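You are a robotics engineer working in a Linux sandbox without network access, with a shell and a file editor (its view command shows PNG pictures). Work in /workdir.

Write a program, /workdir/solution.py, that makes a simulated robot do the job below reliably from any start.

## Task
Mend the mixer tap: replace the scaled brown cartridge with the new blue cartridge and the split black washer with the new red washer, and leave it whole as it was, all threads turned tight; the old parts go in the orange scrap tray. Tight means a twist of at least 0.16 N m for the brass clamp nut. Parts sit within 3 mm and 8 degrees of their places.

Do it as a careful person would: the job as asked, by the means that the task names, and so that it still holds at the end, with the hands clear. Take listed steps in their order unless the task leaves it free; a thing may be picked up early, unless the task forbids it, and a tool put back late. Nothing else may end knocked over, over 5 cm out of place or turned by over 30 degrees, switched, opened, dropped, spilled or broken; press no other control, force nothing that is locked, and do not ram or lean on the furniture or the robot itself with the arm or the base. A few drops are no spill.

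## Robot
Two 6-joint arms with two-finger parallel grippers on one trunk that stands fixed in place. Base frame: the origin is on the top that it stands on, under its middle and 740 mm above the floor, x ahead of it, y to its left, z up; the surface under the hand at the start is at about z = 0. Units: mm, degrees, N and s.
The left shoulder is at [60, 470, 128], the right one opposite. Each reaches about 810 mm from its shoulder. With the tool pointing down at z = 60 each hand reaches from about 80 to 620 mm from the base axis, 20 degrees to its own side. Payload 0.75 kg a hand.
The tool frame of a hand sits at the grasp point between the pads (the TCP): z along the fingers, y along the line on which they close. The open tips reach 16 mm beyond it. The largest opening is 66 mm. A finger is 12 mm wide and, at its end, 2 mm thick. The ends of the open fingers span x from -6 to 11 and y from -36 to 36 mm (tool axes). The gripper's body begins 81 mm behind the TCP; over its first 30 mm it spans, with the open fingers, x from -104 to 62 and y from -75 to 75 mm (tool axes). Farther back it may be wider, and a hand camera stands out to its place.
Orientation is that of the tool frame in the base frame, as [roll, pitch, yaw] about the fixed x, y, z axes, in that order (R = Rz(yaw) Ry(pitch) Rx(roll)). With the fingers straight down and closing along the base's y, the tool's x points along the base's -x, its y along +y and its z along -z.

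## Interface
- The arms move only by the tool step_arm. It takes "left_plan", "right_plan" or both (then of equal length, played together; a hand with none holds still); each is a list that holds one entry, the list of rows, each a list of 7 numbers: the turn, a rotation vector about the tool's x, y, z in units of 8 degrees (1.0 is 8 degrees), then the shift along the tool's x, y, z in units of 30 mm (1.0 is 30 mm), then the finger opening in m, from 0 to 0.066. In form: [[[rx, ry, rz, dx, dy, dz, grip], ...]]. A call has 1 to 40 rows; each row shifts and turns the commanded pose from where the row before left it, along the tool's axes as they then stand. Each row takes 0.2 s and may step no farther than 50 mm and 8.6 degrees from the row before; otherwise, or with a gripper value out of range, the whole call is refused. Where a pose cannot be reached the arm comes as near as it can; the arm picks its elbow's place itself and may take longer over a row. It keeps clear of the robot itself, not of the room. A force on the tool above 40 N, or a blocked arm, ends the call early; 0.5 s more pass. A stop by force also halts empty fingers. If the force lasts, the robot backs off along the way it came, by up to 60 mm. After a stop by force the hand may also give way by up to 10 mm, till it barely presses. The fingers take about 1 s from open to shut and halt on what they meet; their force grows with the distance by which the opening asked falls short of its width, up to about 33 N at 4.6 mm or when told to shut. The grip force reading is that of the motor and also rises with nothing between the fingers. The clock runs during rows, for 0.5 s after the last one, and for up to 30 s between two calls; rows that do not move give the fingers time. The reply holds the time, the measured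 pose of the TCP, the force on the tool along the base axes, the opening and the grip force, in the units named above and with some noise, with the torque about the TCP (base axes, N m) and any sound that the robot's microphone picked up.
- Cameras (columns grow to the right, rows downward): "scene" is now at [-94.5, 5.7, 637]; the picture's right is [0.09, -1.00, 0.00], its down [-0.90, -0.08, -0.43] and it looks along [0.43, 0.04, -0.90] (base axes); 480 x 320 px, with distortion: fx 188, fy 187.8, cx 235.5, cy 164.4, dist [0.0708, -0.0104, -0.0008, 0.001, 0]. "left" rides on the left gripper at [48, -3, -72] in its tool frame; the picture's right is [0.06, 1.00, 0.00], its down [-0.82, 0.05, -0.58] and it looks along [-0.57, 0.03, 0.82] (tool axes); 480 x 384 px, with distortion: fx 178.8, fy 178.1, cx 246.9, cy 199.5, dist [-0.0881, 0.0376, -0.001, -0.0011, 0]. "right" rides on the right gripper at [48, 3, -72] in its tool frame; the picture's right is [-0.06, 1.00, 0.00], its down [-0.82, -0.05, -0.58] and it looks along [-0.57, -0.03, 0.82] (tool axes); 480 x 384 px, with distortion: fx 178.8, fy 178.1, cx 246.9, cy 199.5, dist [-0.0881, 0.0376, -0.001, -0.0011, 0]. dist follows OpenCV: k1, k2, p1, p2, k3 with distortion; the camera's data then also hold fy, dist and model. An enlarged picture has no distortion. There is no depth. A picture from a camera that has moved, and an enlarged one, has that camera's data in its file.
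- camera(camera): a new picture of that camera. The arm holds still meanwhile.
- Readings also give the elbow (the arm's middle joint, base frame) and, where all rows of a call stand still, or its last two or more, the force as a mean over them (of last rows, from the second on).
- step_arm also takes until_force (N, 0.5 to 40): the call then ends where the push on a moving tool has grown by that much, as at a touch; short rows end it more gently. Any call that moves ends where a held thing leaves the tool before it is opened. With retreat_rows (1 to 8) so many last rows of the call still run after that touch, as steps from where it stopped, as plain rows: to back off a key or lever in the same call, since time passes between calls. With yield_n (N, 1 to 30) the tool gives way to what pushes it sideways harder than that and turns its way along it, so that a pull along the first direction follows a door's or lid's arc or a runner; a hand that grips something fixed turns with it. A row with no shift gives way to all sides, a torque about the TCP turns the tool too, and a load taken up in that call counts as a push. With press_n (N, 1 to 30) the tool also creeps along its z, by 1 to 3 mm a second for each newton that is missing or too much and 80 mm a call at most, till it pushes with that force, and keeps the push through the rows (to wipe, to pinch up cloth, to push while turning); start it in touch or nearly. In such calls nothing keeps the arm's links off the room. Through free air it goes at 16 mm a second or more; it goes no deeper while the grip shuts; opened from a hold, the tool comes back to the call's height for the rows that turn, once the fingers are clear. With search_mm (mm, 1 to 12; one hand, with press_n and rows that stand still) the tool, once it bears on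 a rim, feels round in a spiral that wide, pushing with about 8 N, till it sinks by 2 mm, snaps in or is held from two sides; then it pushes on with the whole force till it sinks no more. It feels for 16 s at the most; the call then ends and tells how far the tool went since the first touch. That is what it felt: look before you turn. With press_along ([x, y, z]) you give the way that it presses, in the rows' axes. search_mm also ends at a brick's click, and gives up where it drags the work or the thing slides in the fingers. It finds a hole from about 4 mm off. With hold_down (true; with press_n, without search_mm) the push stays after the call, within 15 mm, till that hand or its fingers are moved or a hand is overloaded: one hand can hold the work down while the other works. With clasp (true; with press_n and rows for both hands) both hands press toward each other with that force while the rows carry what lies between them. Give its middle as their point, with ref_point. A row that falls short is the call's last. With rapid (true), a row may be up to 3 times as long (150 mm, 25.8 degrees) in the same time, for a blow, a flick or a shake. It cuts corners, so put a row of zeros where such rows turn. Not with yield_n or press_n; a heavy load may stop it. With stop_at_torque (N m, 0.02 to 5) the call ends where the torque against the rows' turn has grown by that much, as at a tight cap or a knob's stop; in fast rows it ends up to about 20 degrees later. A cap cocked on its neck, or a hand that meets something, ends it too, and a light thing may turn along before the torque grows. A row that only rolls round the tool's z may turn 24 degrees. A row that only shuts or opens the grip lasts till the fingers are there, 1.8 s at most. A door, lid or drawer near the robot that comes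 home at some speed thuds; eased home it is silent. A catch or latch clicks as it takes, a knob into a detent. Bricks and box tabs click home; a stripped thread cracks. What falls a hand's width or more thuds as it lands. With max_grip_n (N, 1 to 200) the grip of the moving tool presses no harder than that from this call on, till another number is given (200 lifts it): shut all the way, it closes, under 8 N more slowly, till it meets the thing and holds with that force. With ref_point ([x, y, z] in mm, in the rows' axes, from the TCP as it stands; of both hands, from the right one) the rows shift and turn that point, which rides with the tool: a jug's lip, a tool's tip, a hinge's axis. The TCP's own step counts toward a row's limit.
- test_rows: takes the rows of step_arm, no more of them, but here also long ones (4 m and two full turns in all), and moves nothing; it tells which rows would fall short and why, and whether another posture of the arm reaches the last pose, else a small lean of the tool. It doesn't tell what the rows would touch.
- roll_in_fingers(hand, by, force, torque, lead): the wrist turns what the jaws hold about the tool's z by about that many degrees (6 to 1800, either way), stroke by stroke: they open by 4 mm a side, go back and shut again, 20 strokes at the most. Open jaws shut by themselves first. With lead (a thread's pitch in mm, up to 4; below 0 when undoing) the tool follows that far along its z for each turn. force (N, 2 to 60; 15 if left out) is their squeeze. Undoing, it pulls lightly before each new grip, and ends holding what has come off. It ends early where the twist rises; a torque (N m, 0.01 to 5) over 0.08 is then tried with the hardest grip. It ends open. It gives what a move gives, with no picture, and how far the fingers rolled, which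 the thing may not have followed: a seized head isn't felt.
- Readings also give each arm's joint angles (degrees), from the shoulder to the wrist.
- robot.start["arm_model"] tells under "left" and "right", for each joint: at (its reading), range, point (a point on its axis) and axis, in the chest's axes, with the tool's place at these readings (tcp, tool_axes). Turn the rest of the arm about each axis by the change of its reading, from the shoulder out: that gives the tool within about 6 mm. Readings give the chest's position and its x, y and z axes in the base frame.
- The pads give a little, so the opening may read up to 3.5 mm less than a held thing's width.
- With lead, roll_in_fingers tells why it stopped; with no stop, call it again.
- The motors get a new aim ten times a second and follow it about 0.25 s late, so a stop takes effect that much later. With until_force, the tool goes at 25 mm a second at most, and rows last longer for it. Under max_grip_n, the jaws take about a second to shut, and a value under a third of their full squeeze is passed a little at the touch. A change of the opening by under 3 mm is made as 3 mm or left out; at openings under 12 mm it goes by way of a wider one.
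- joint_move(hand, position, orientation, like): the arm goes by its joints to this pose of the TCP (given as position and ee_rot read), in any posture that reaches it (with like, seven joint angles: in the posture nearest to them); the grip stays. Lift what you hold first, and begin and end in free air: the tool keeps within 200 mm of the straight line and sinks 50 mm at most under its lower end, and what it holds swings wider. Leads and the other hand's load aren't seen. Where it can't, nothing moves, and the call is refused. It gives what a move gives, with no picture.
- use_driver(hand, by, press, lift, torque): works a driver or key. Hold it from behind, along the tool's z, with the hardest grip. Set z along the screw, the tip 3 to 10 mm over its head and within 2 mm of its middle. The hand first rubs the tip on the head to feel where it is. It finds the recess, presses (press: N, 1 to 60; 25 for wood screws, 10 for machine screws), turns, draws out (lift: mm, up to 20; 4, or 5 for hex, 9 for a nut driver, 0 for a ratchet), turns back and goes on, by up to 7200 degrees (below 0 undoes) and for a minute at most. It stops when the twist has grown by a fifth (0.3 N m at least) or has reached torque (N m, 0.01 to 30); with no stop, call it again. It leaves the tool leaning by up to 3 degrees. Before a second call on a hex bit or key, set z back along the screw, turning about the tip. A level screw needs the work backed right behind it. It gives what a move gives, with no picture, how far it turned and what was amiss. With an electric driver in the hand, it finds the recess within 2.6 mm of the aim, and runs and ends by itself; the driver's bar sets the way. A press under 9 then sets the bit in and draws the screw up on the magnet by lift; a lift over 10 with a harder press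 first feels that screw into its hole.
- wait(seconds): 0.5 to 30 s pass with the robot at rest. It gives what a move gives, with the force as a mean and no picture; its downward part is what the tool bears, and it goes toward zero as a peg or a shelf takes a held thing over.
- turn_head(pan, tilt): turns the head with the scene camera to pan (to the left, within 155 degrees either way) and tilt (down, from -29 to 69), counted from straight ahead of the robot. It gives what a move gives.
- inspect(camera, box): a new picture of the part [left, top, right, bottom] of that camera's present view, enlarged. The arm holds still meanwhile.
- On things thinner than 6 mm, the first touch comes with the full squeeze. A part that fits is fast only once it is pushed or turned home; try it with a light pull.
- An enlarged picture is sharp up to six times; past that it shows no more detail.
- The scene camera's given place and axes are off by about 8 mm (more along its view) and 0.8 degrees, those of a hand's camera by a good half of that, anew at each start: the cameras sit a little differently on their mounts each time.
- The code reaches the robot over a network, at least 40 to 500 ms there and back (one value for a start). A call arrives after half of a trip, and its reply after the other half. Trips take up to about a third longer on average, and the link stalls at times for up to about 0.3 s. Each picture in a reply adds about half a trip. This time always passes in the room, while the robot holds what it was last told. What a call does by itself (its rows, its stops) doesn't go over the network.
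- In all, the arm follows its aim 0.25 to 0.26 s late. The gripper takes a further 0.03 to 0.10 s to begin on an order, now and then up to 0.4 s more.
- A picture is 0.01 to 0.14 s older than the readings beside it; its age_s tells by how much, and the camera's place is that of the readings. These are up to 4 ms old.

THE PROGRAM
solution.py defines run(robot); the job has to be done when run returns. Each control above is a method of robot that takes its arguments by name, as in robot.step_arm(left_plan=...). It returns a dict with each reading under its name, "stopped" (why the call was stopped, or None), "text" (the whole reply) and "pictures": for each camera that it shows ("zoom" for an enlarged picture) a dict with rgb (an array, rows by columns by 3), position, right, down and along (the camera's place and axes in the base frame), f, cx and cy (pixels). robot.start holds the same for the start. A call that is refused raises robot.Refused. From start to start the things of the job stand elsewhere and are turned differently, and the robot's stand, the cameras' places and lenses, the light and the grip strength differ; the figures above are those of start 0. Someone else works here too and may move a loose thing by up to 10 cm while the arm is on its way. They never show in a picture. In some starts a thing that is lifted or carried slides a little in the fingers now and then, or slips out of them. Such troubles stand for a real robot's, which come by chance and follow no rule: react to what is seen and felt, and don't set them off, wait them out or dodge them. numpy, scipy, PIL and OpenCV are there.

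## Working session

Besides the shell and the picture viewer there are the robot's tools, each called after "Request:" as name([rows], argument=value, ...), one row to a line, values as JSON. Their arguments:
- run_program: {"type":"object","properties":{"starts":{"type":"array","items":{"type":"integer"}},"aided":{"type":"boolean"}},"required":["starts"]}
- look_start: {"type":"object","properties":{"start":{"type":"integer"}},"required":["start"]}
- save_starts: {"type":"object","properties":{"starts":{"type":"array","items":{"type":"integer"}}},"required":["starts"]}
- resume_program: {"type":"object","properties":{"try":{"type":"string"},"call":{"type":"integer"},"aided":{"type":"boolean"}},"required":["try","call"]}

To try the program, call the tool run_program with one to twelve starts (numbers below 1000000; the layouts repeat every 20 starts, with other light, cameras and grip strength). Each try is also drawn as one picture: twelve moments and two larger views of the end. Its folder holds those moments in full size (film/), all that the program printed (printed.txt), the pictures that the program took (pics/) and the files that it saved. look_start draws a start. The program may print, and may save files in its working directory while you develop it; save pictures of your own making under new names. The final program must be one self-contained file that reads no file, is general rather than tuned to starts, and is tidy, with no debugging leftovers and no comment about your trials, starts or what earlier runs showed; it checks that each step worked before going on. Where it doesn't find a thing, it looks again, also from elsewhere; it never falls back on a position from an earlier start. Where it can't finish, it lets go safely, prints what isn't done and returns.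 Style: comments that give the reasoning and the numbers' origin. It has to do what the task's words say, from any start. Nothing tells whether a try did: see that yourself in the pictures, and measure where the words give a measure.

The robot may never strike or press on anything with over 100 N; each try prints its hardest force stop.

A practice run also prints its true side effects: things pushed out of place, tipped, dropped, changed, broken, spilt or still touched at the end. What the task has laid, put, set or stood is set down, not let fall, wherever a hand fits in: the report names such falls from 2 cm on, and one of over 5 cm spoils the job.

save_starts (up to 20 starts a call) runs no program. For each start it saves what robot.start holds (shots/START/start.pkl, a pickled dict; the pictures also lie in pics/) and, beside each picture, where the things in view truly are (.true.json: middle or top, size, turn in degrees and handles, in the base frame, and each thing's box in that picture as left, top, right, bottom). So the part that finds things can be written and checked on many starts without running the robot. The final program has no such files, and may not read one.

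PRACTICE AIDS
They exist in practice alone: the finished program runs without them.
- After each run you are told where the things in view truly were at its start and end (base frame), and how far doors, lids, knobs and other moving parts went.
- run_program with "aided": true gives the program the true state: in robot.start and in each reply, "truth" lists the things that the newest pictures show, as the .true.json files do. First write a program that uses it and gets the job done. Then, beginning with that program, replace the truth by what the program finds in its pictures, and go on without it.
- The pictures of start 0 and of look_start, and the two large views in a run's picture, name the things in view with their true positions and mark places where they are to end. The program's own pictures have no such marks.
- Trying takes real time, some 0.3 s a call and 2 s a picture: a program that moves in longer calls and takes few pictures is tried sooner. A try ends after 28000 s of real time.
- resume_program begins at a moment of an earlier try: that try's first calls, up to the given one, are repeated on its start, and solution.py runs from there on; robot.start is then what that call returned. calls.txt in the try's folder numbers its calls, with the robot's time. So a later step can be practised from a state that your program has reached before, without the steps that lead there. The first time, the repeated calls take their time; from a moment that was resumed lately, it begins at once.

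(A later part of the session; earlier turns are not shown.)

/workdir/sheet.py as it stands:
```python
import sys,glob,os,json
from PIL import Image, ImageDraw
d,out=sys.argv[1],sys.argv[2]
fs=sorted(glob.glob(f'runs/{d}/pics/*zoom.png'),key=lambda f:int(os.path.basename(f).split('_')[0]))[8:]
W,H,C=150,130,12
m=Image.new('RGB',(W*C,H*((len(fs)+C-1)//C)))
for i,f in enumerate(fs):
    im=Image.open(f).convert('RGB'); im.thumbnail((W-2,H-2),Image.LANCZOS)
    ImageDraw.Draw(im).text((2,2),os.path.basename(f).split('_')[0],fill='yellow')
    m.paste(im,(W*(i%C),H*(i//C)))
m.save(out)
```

View /tmp/a.png

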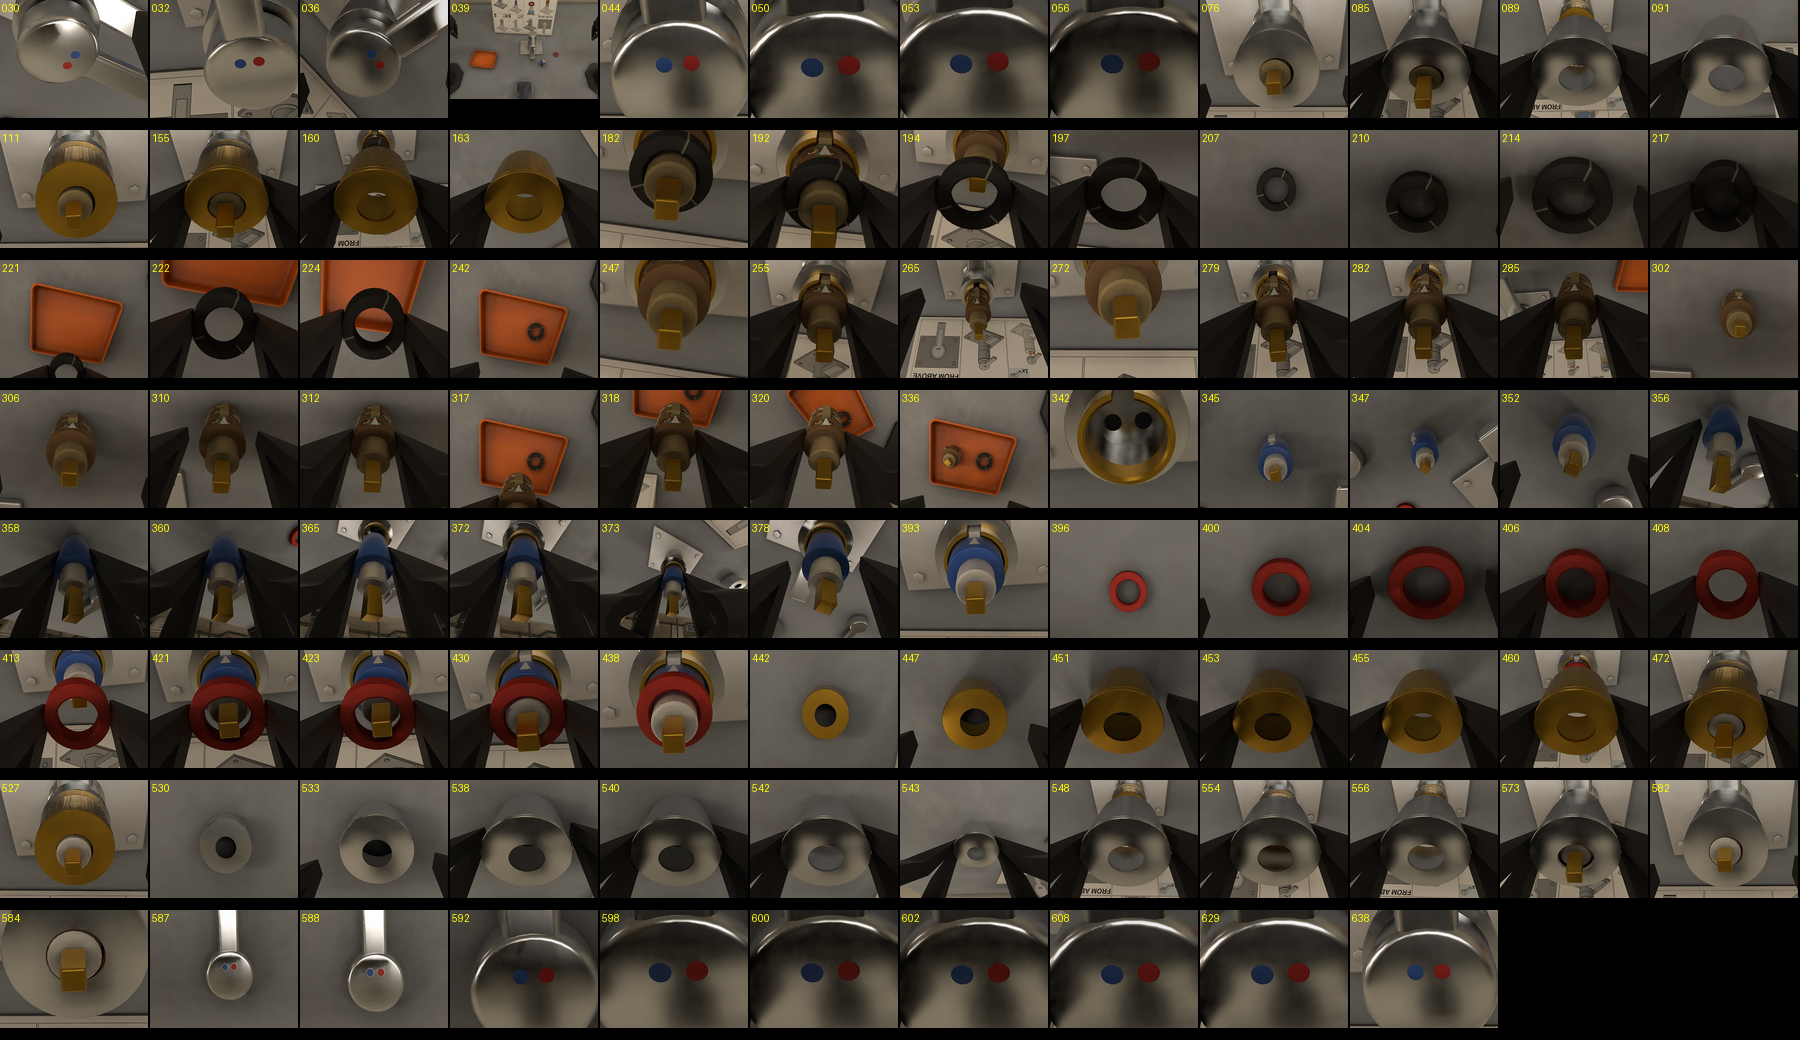

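View /tmp/b.png

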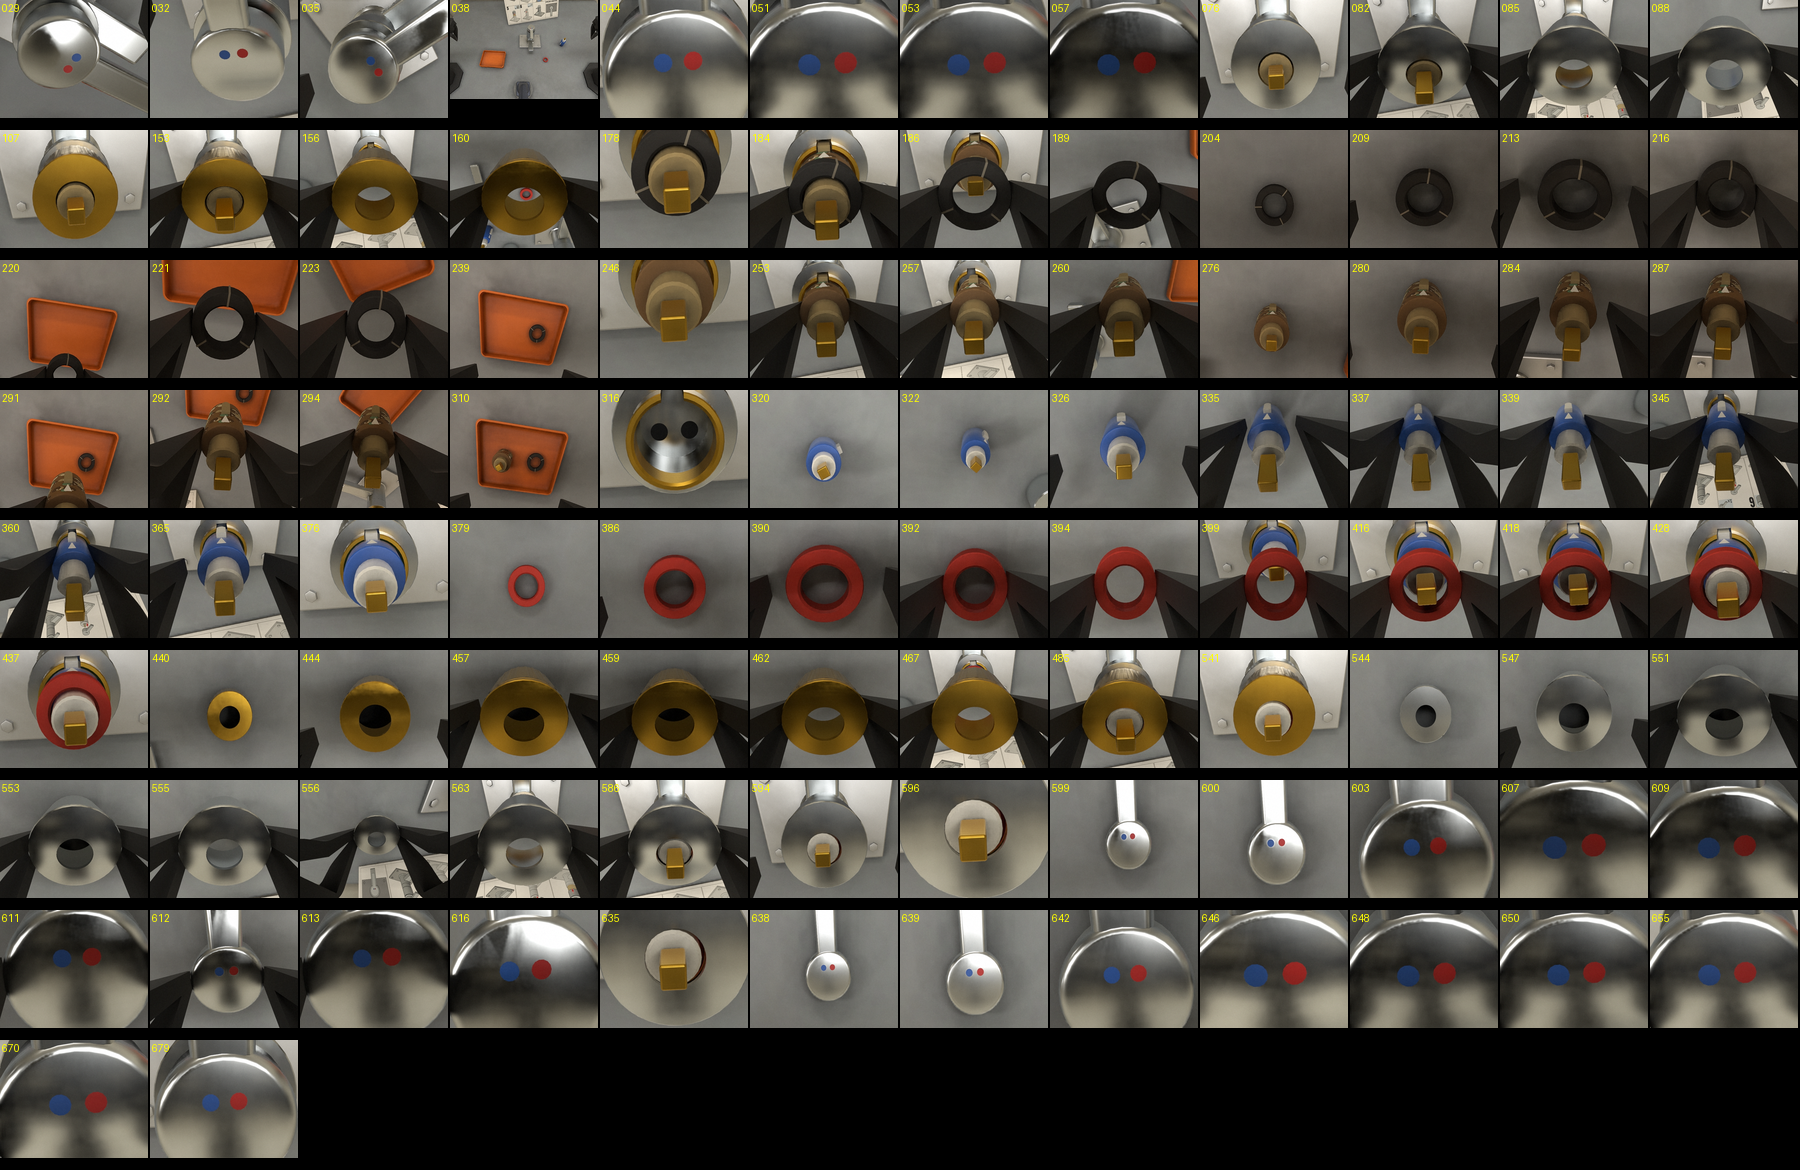

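View /tmp/c.png

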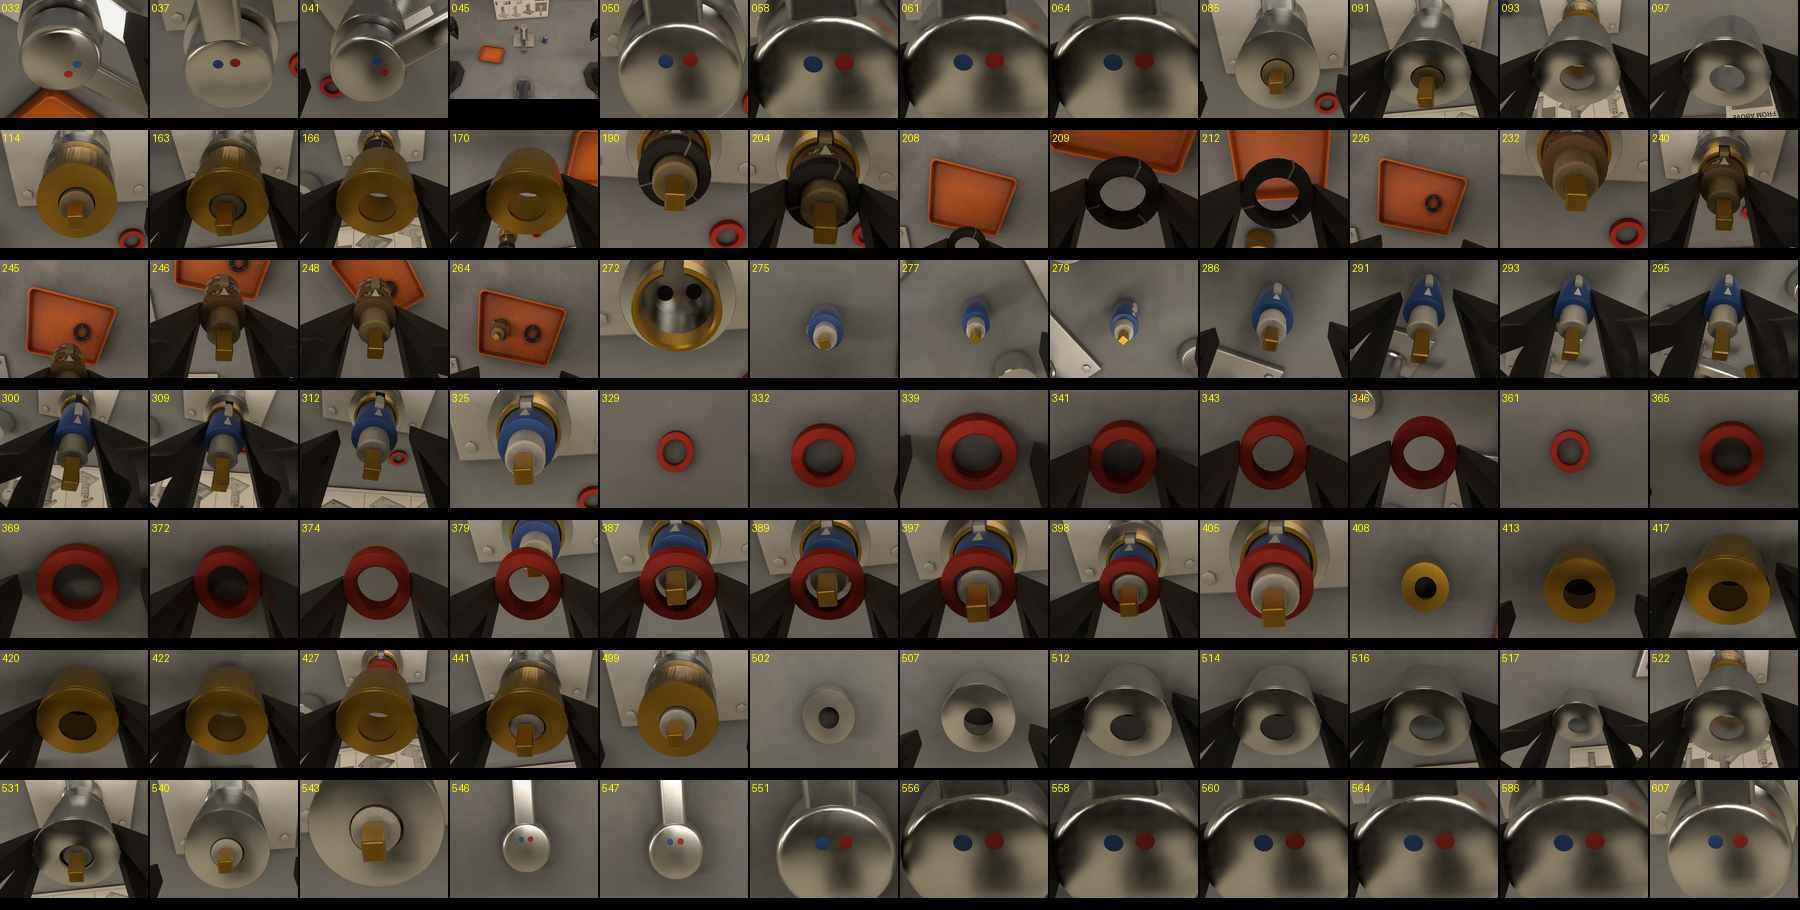

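View /tmp/d.png

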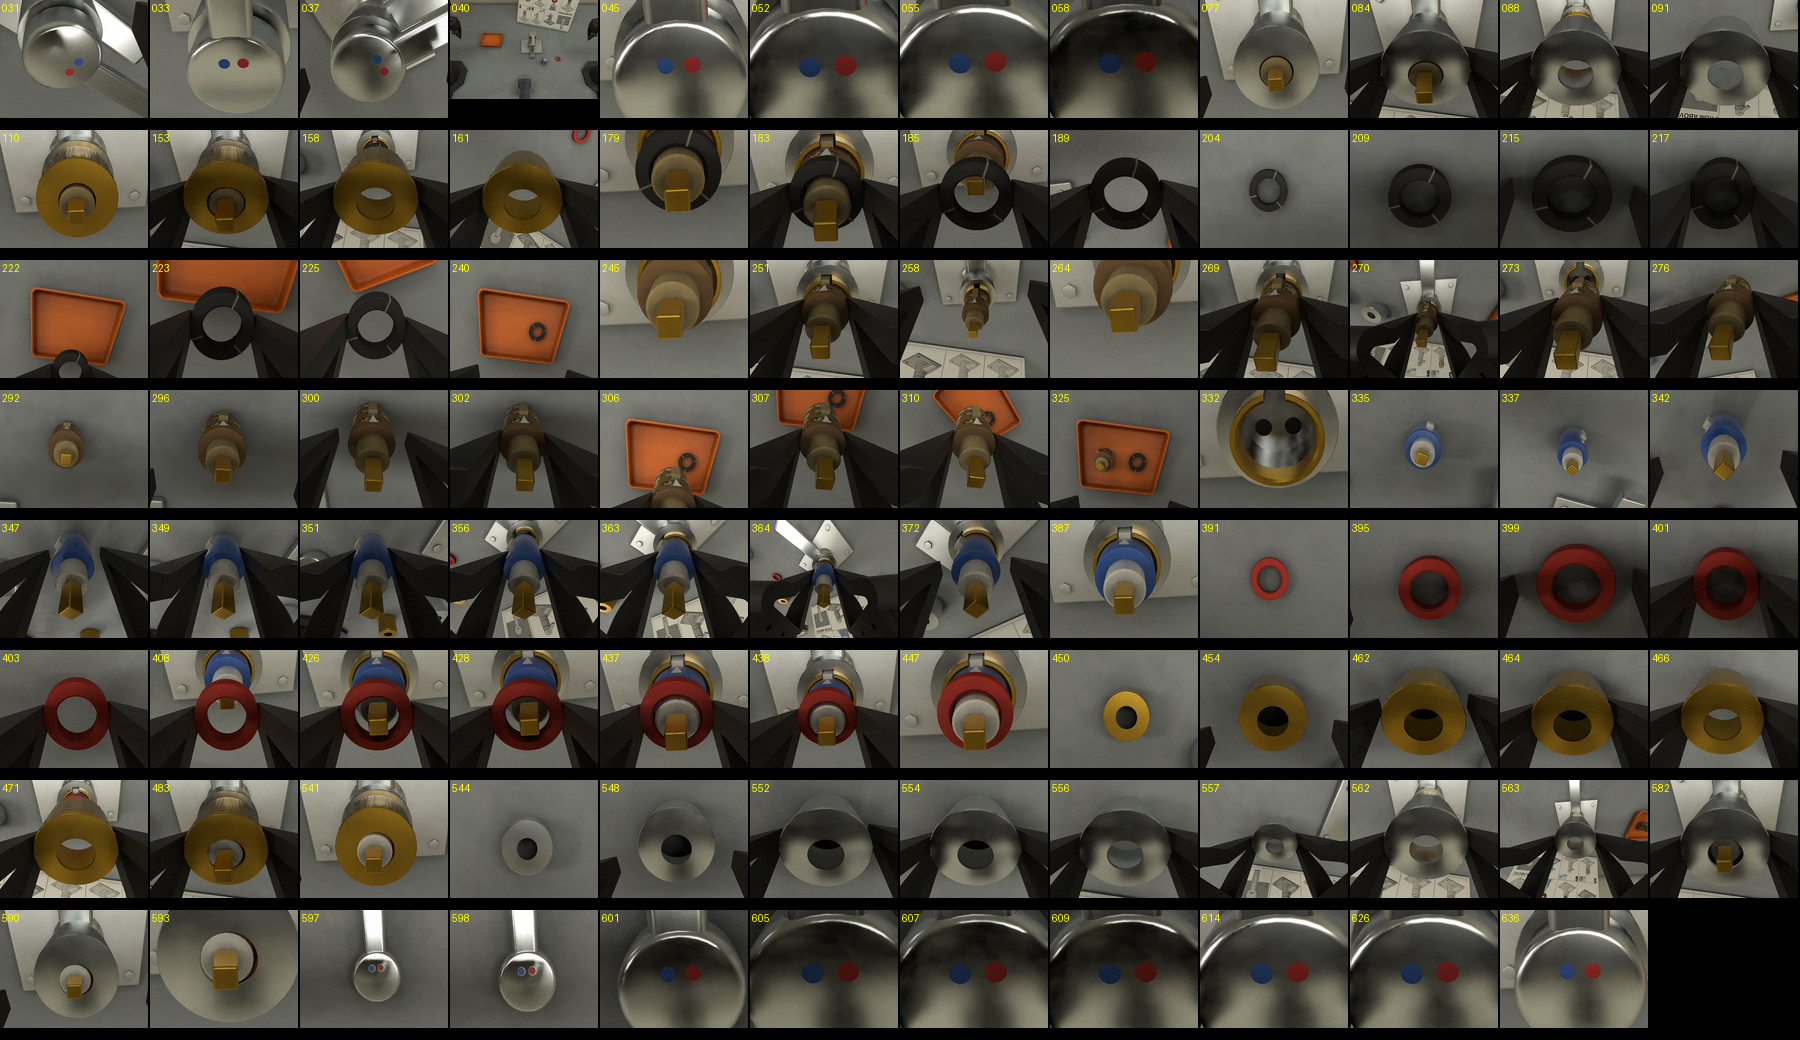

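```bash
cd /workdir && python3 sheet.py 066_start281 /tmp/a.png; python3 sheet.py 066_start273 /tmp/b.png; python3 sheet.py 067_start290 /tmp/c.png
cmp solution.py runs/067_start293/solution.py && cmp solution.py runs/066_start270/solution.py && echo "same file as in both batches"
grep -n -i -E 'open\(|pickle|truth|\.json|trial|debug|todo|start [0-9]|run [0-9]|earlier|import ' solution.py; grep -n 'print(' solution.py
```

```text
same file as in both batches
14:import cv2
15:import numpy as np
16:from scipy.ndimage import map_coordinates
17:from scipy.optimize import least_squares
18:from scipy.spatial import cKDTree
19:from scipy.spatial.transform import Rotation
387:    def compare(self, earlier):
388:        """Makes the tint "new", which is how much the brightness differs from an earlier picture's."""
389:        change = self.layer("light") - earlier.layer("light")
608:        def misfit(trial):
609:            off = view.project(moved(trial)(points[clear])) - edge
610:            return (off * normals[clear]).sum(1) + trial[6] * bloat
612:        def cost(trial):                      # it grows only slowly for an edge of something else
613:            off = misfit(trial)
614:            return np.r_[np.sign(off) * soft * np.sqrt(weight * np.log1p((off / soft) ** 2)), 2 * trial]
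1940:                print("Could not %s, because %s." % (name, trouble))
1944:            print("Not done: %s." % ", ".join(undone))
1946:            print("The tap is mended, and the old parts are in the tray.")
1951:                print("The hands may not be clear, because %s." % trouble)
```

View /tmp/a.png

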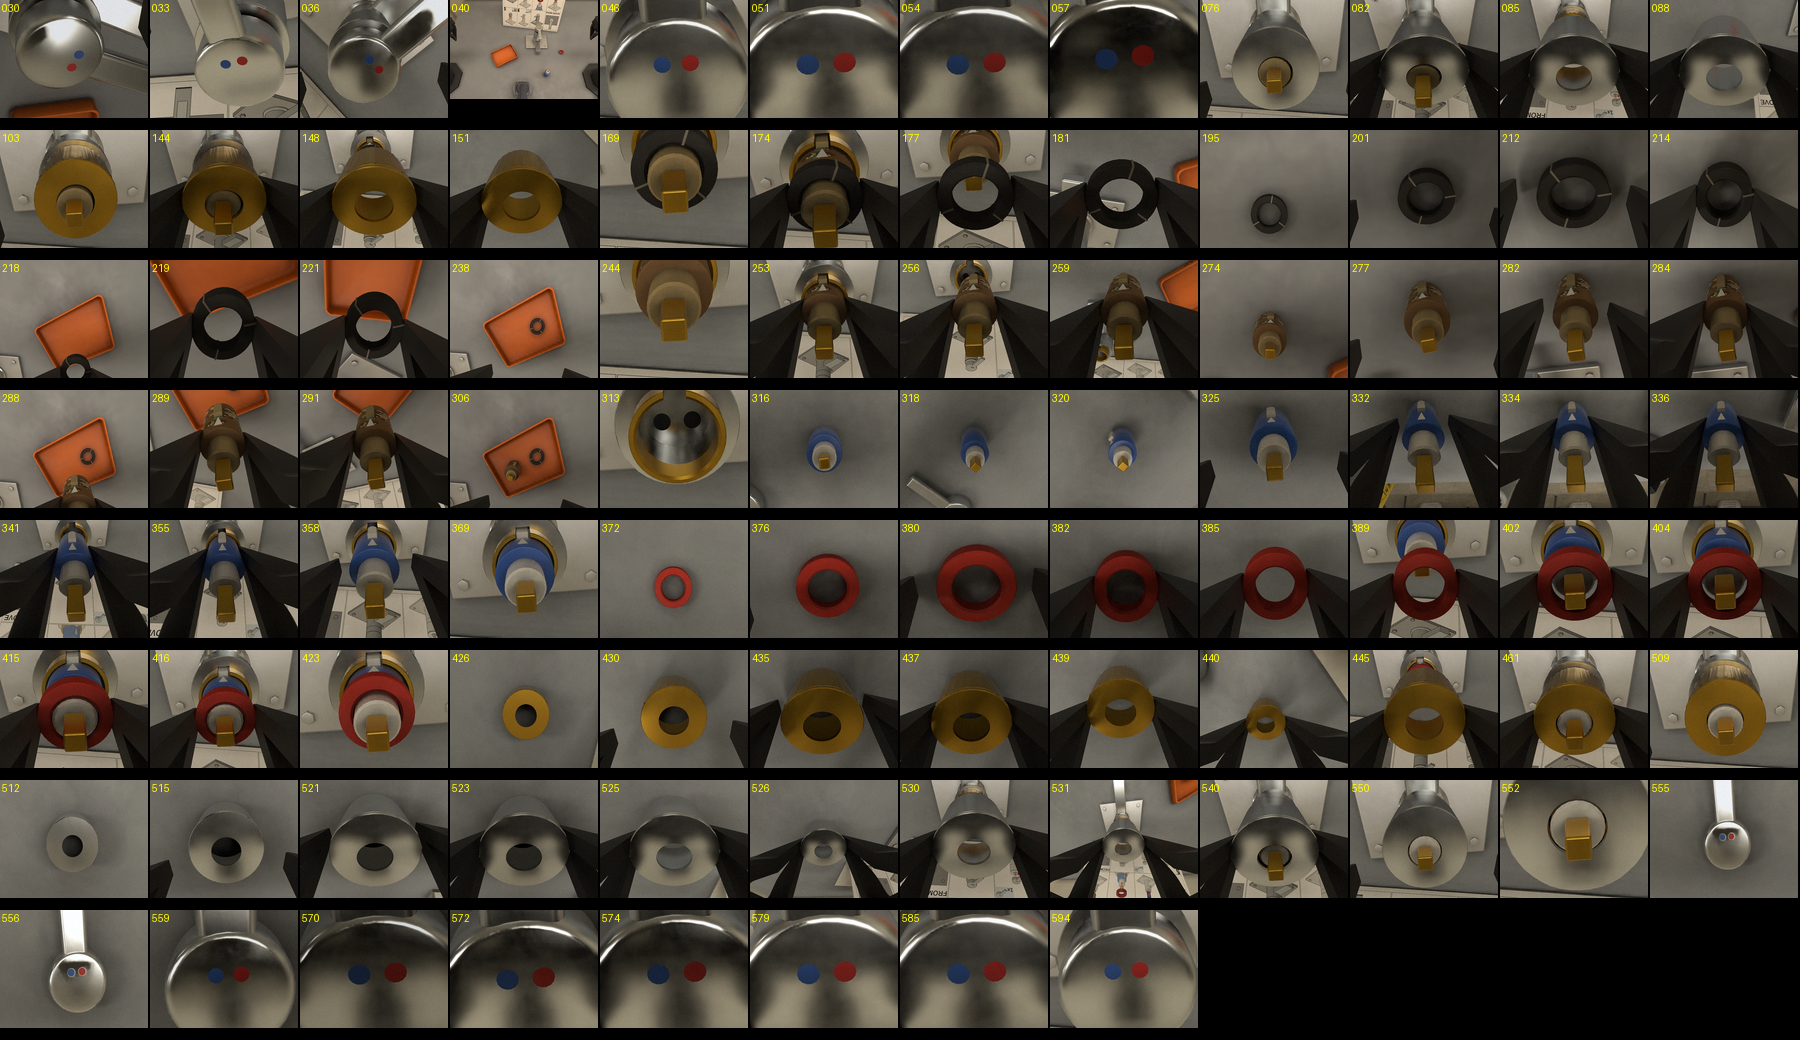

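View /tmp/b.png

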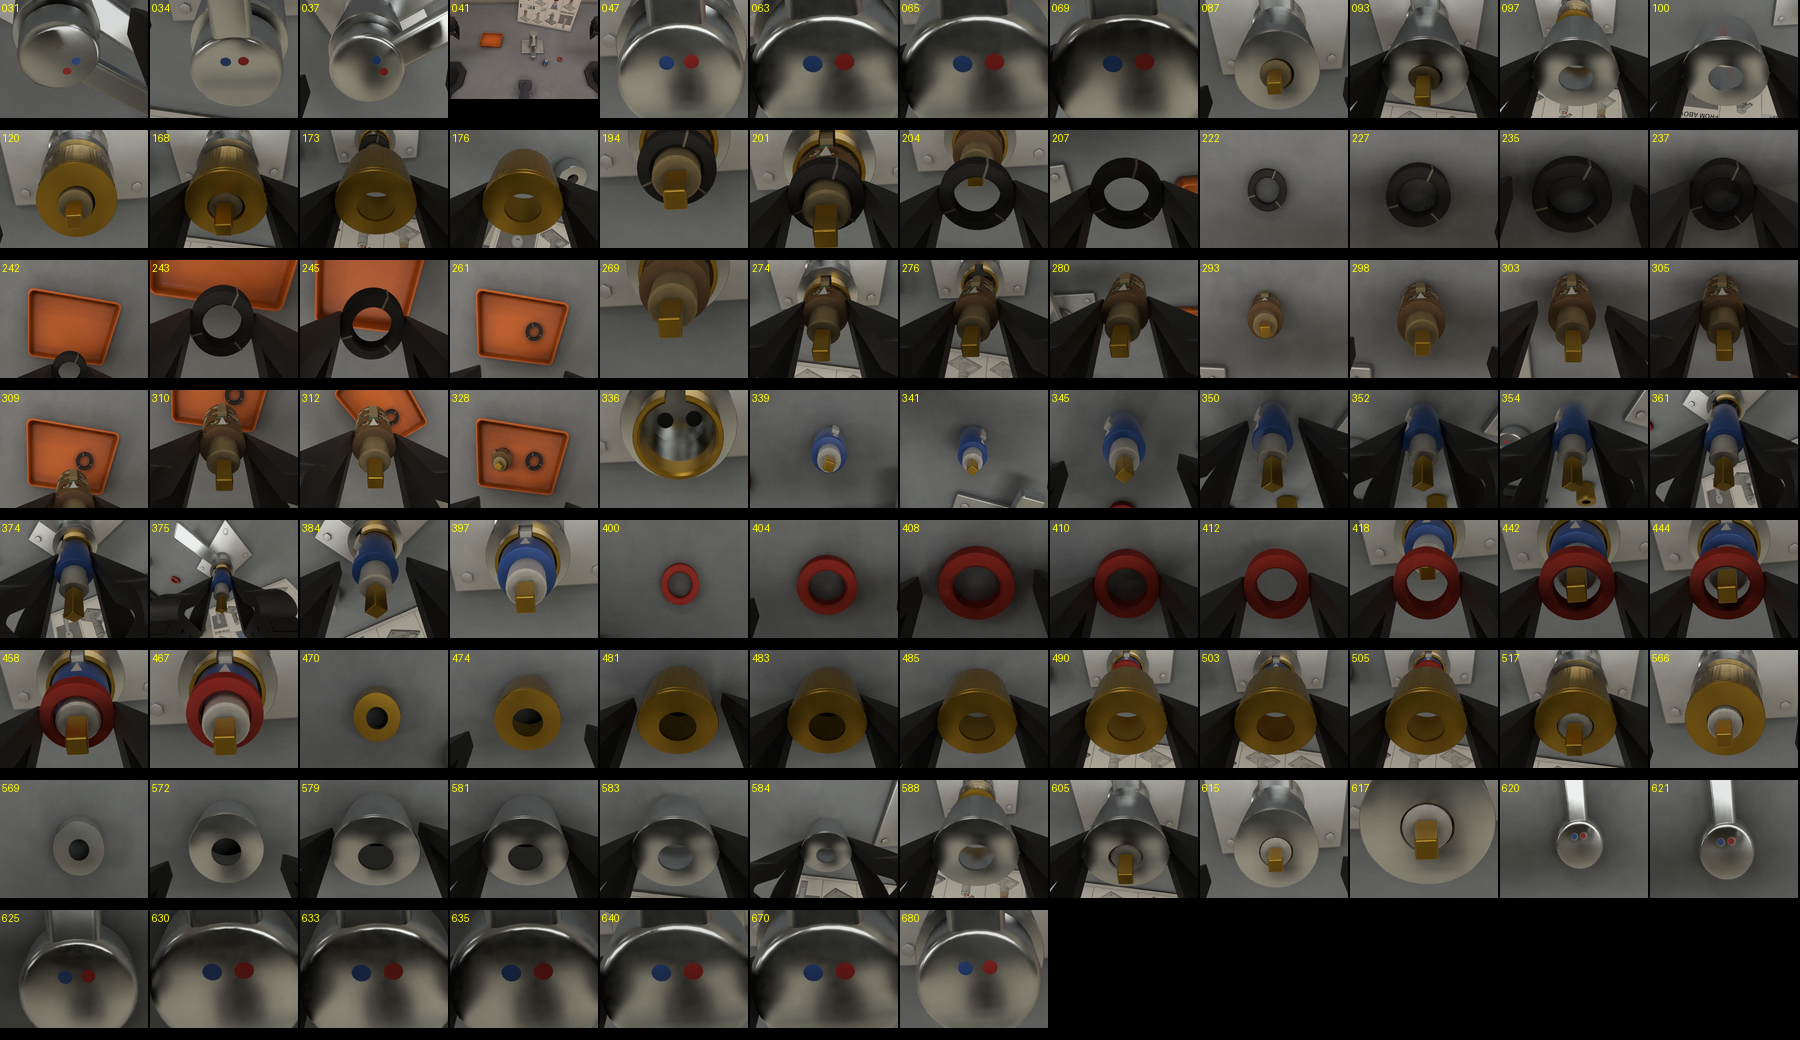

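View /tmp/c.png

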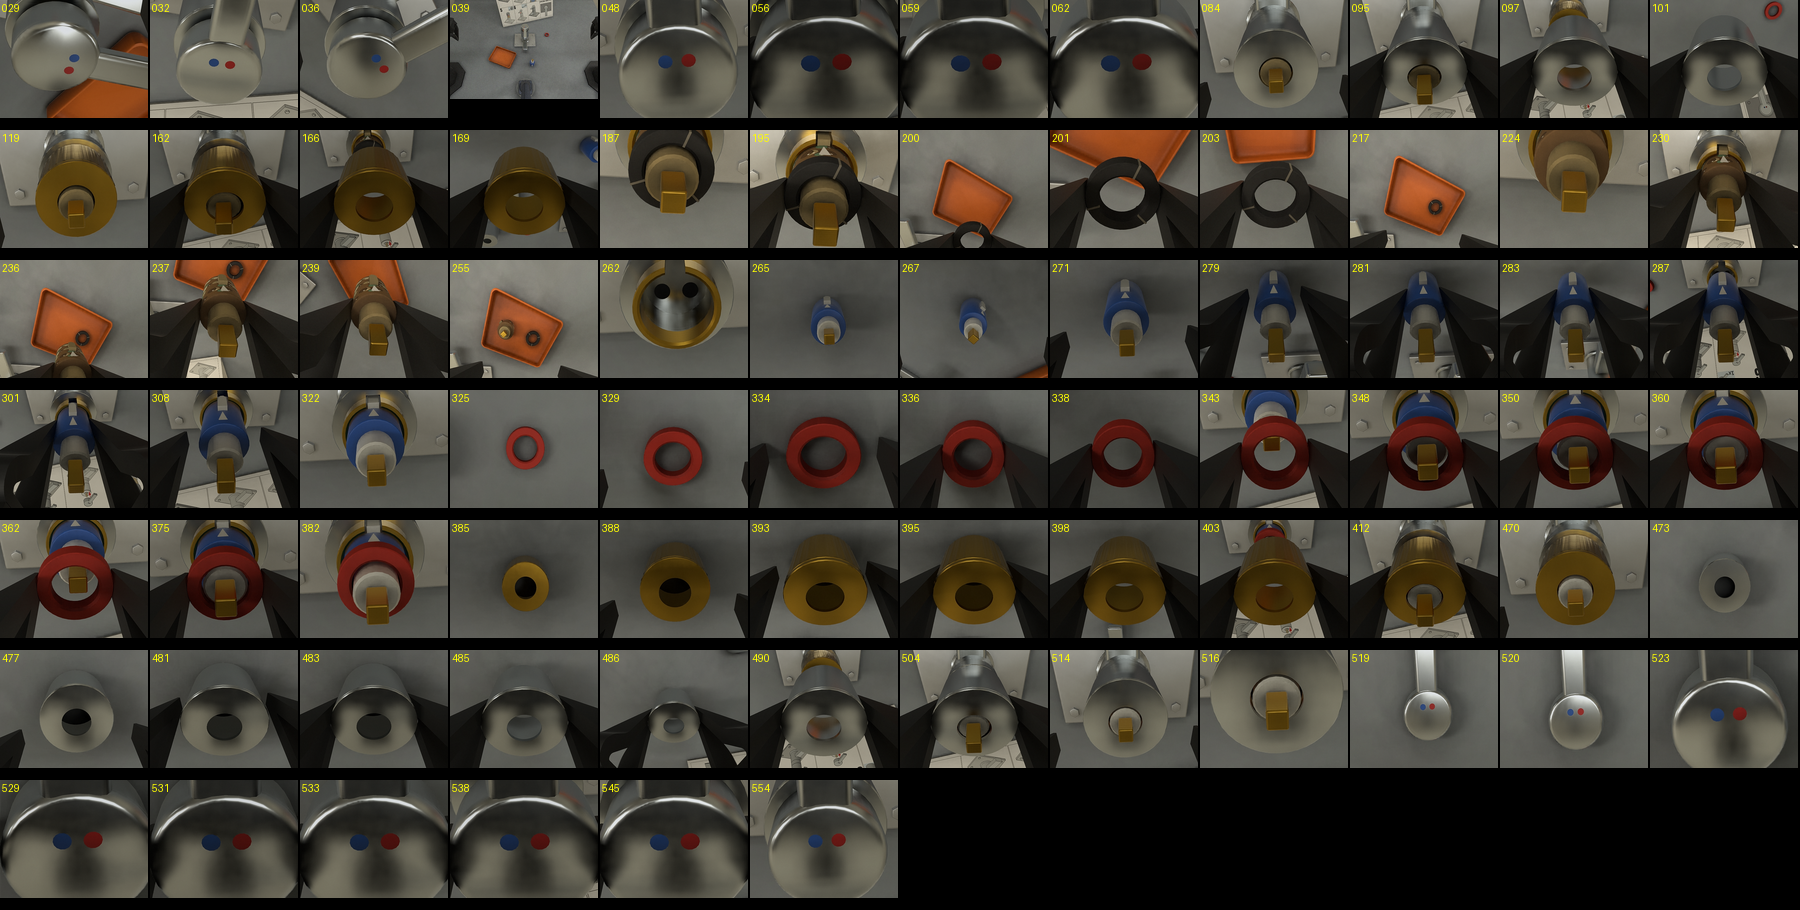

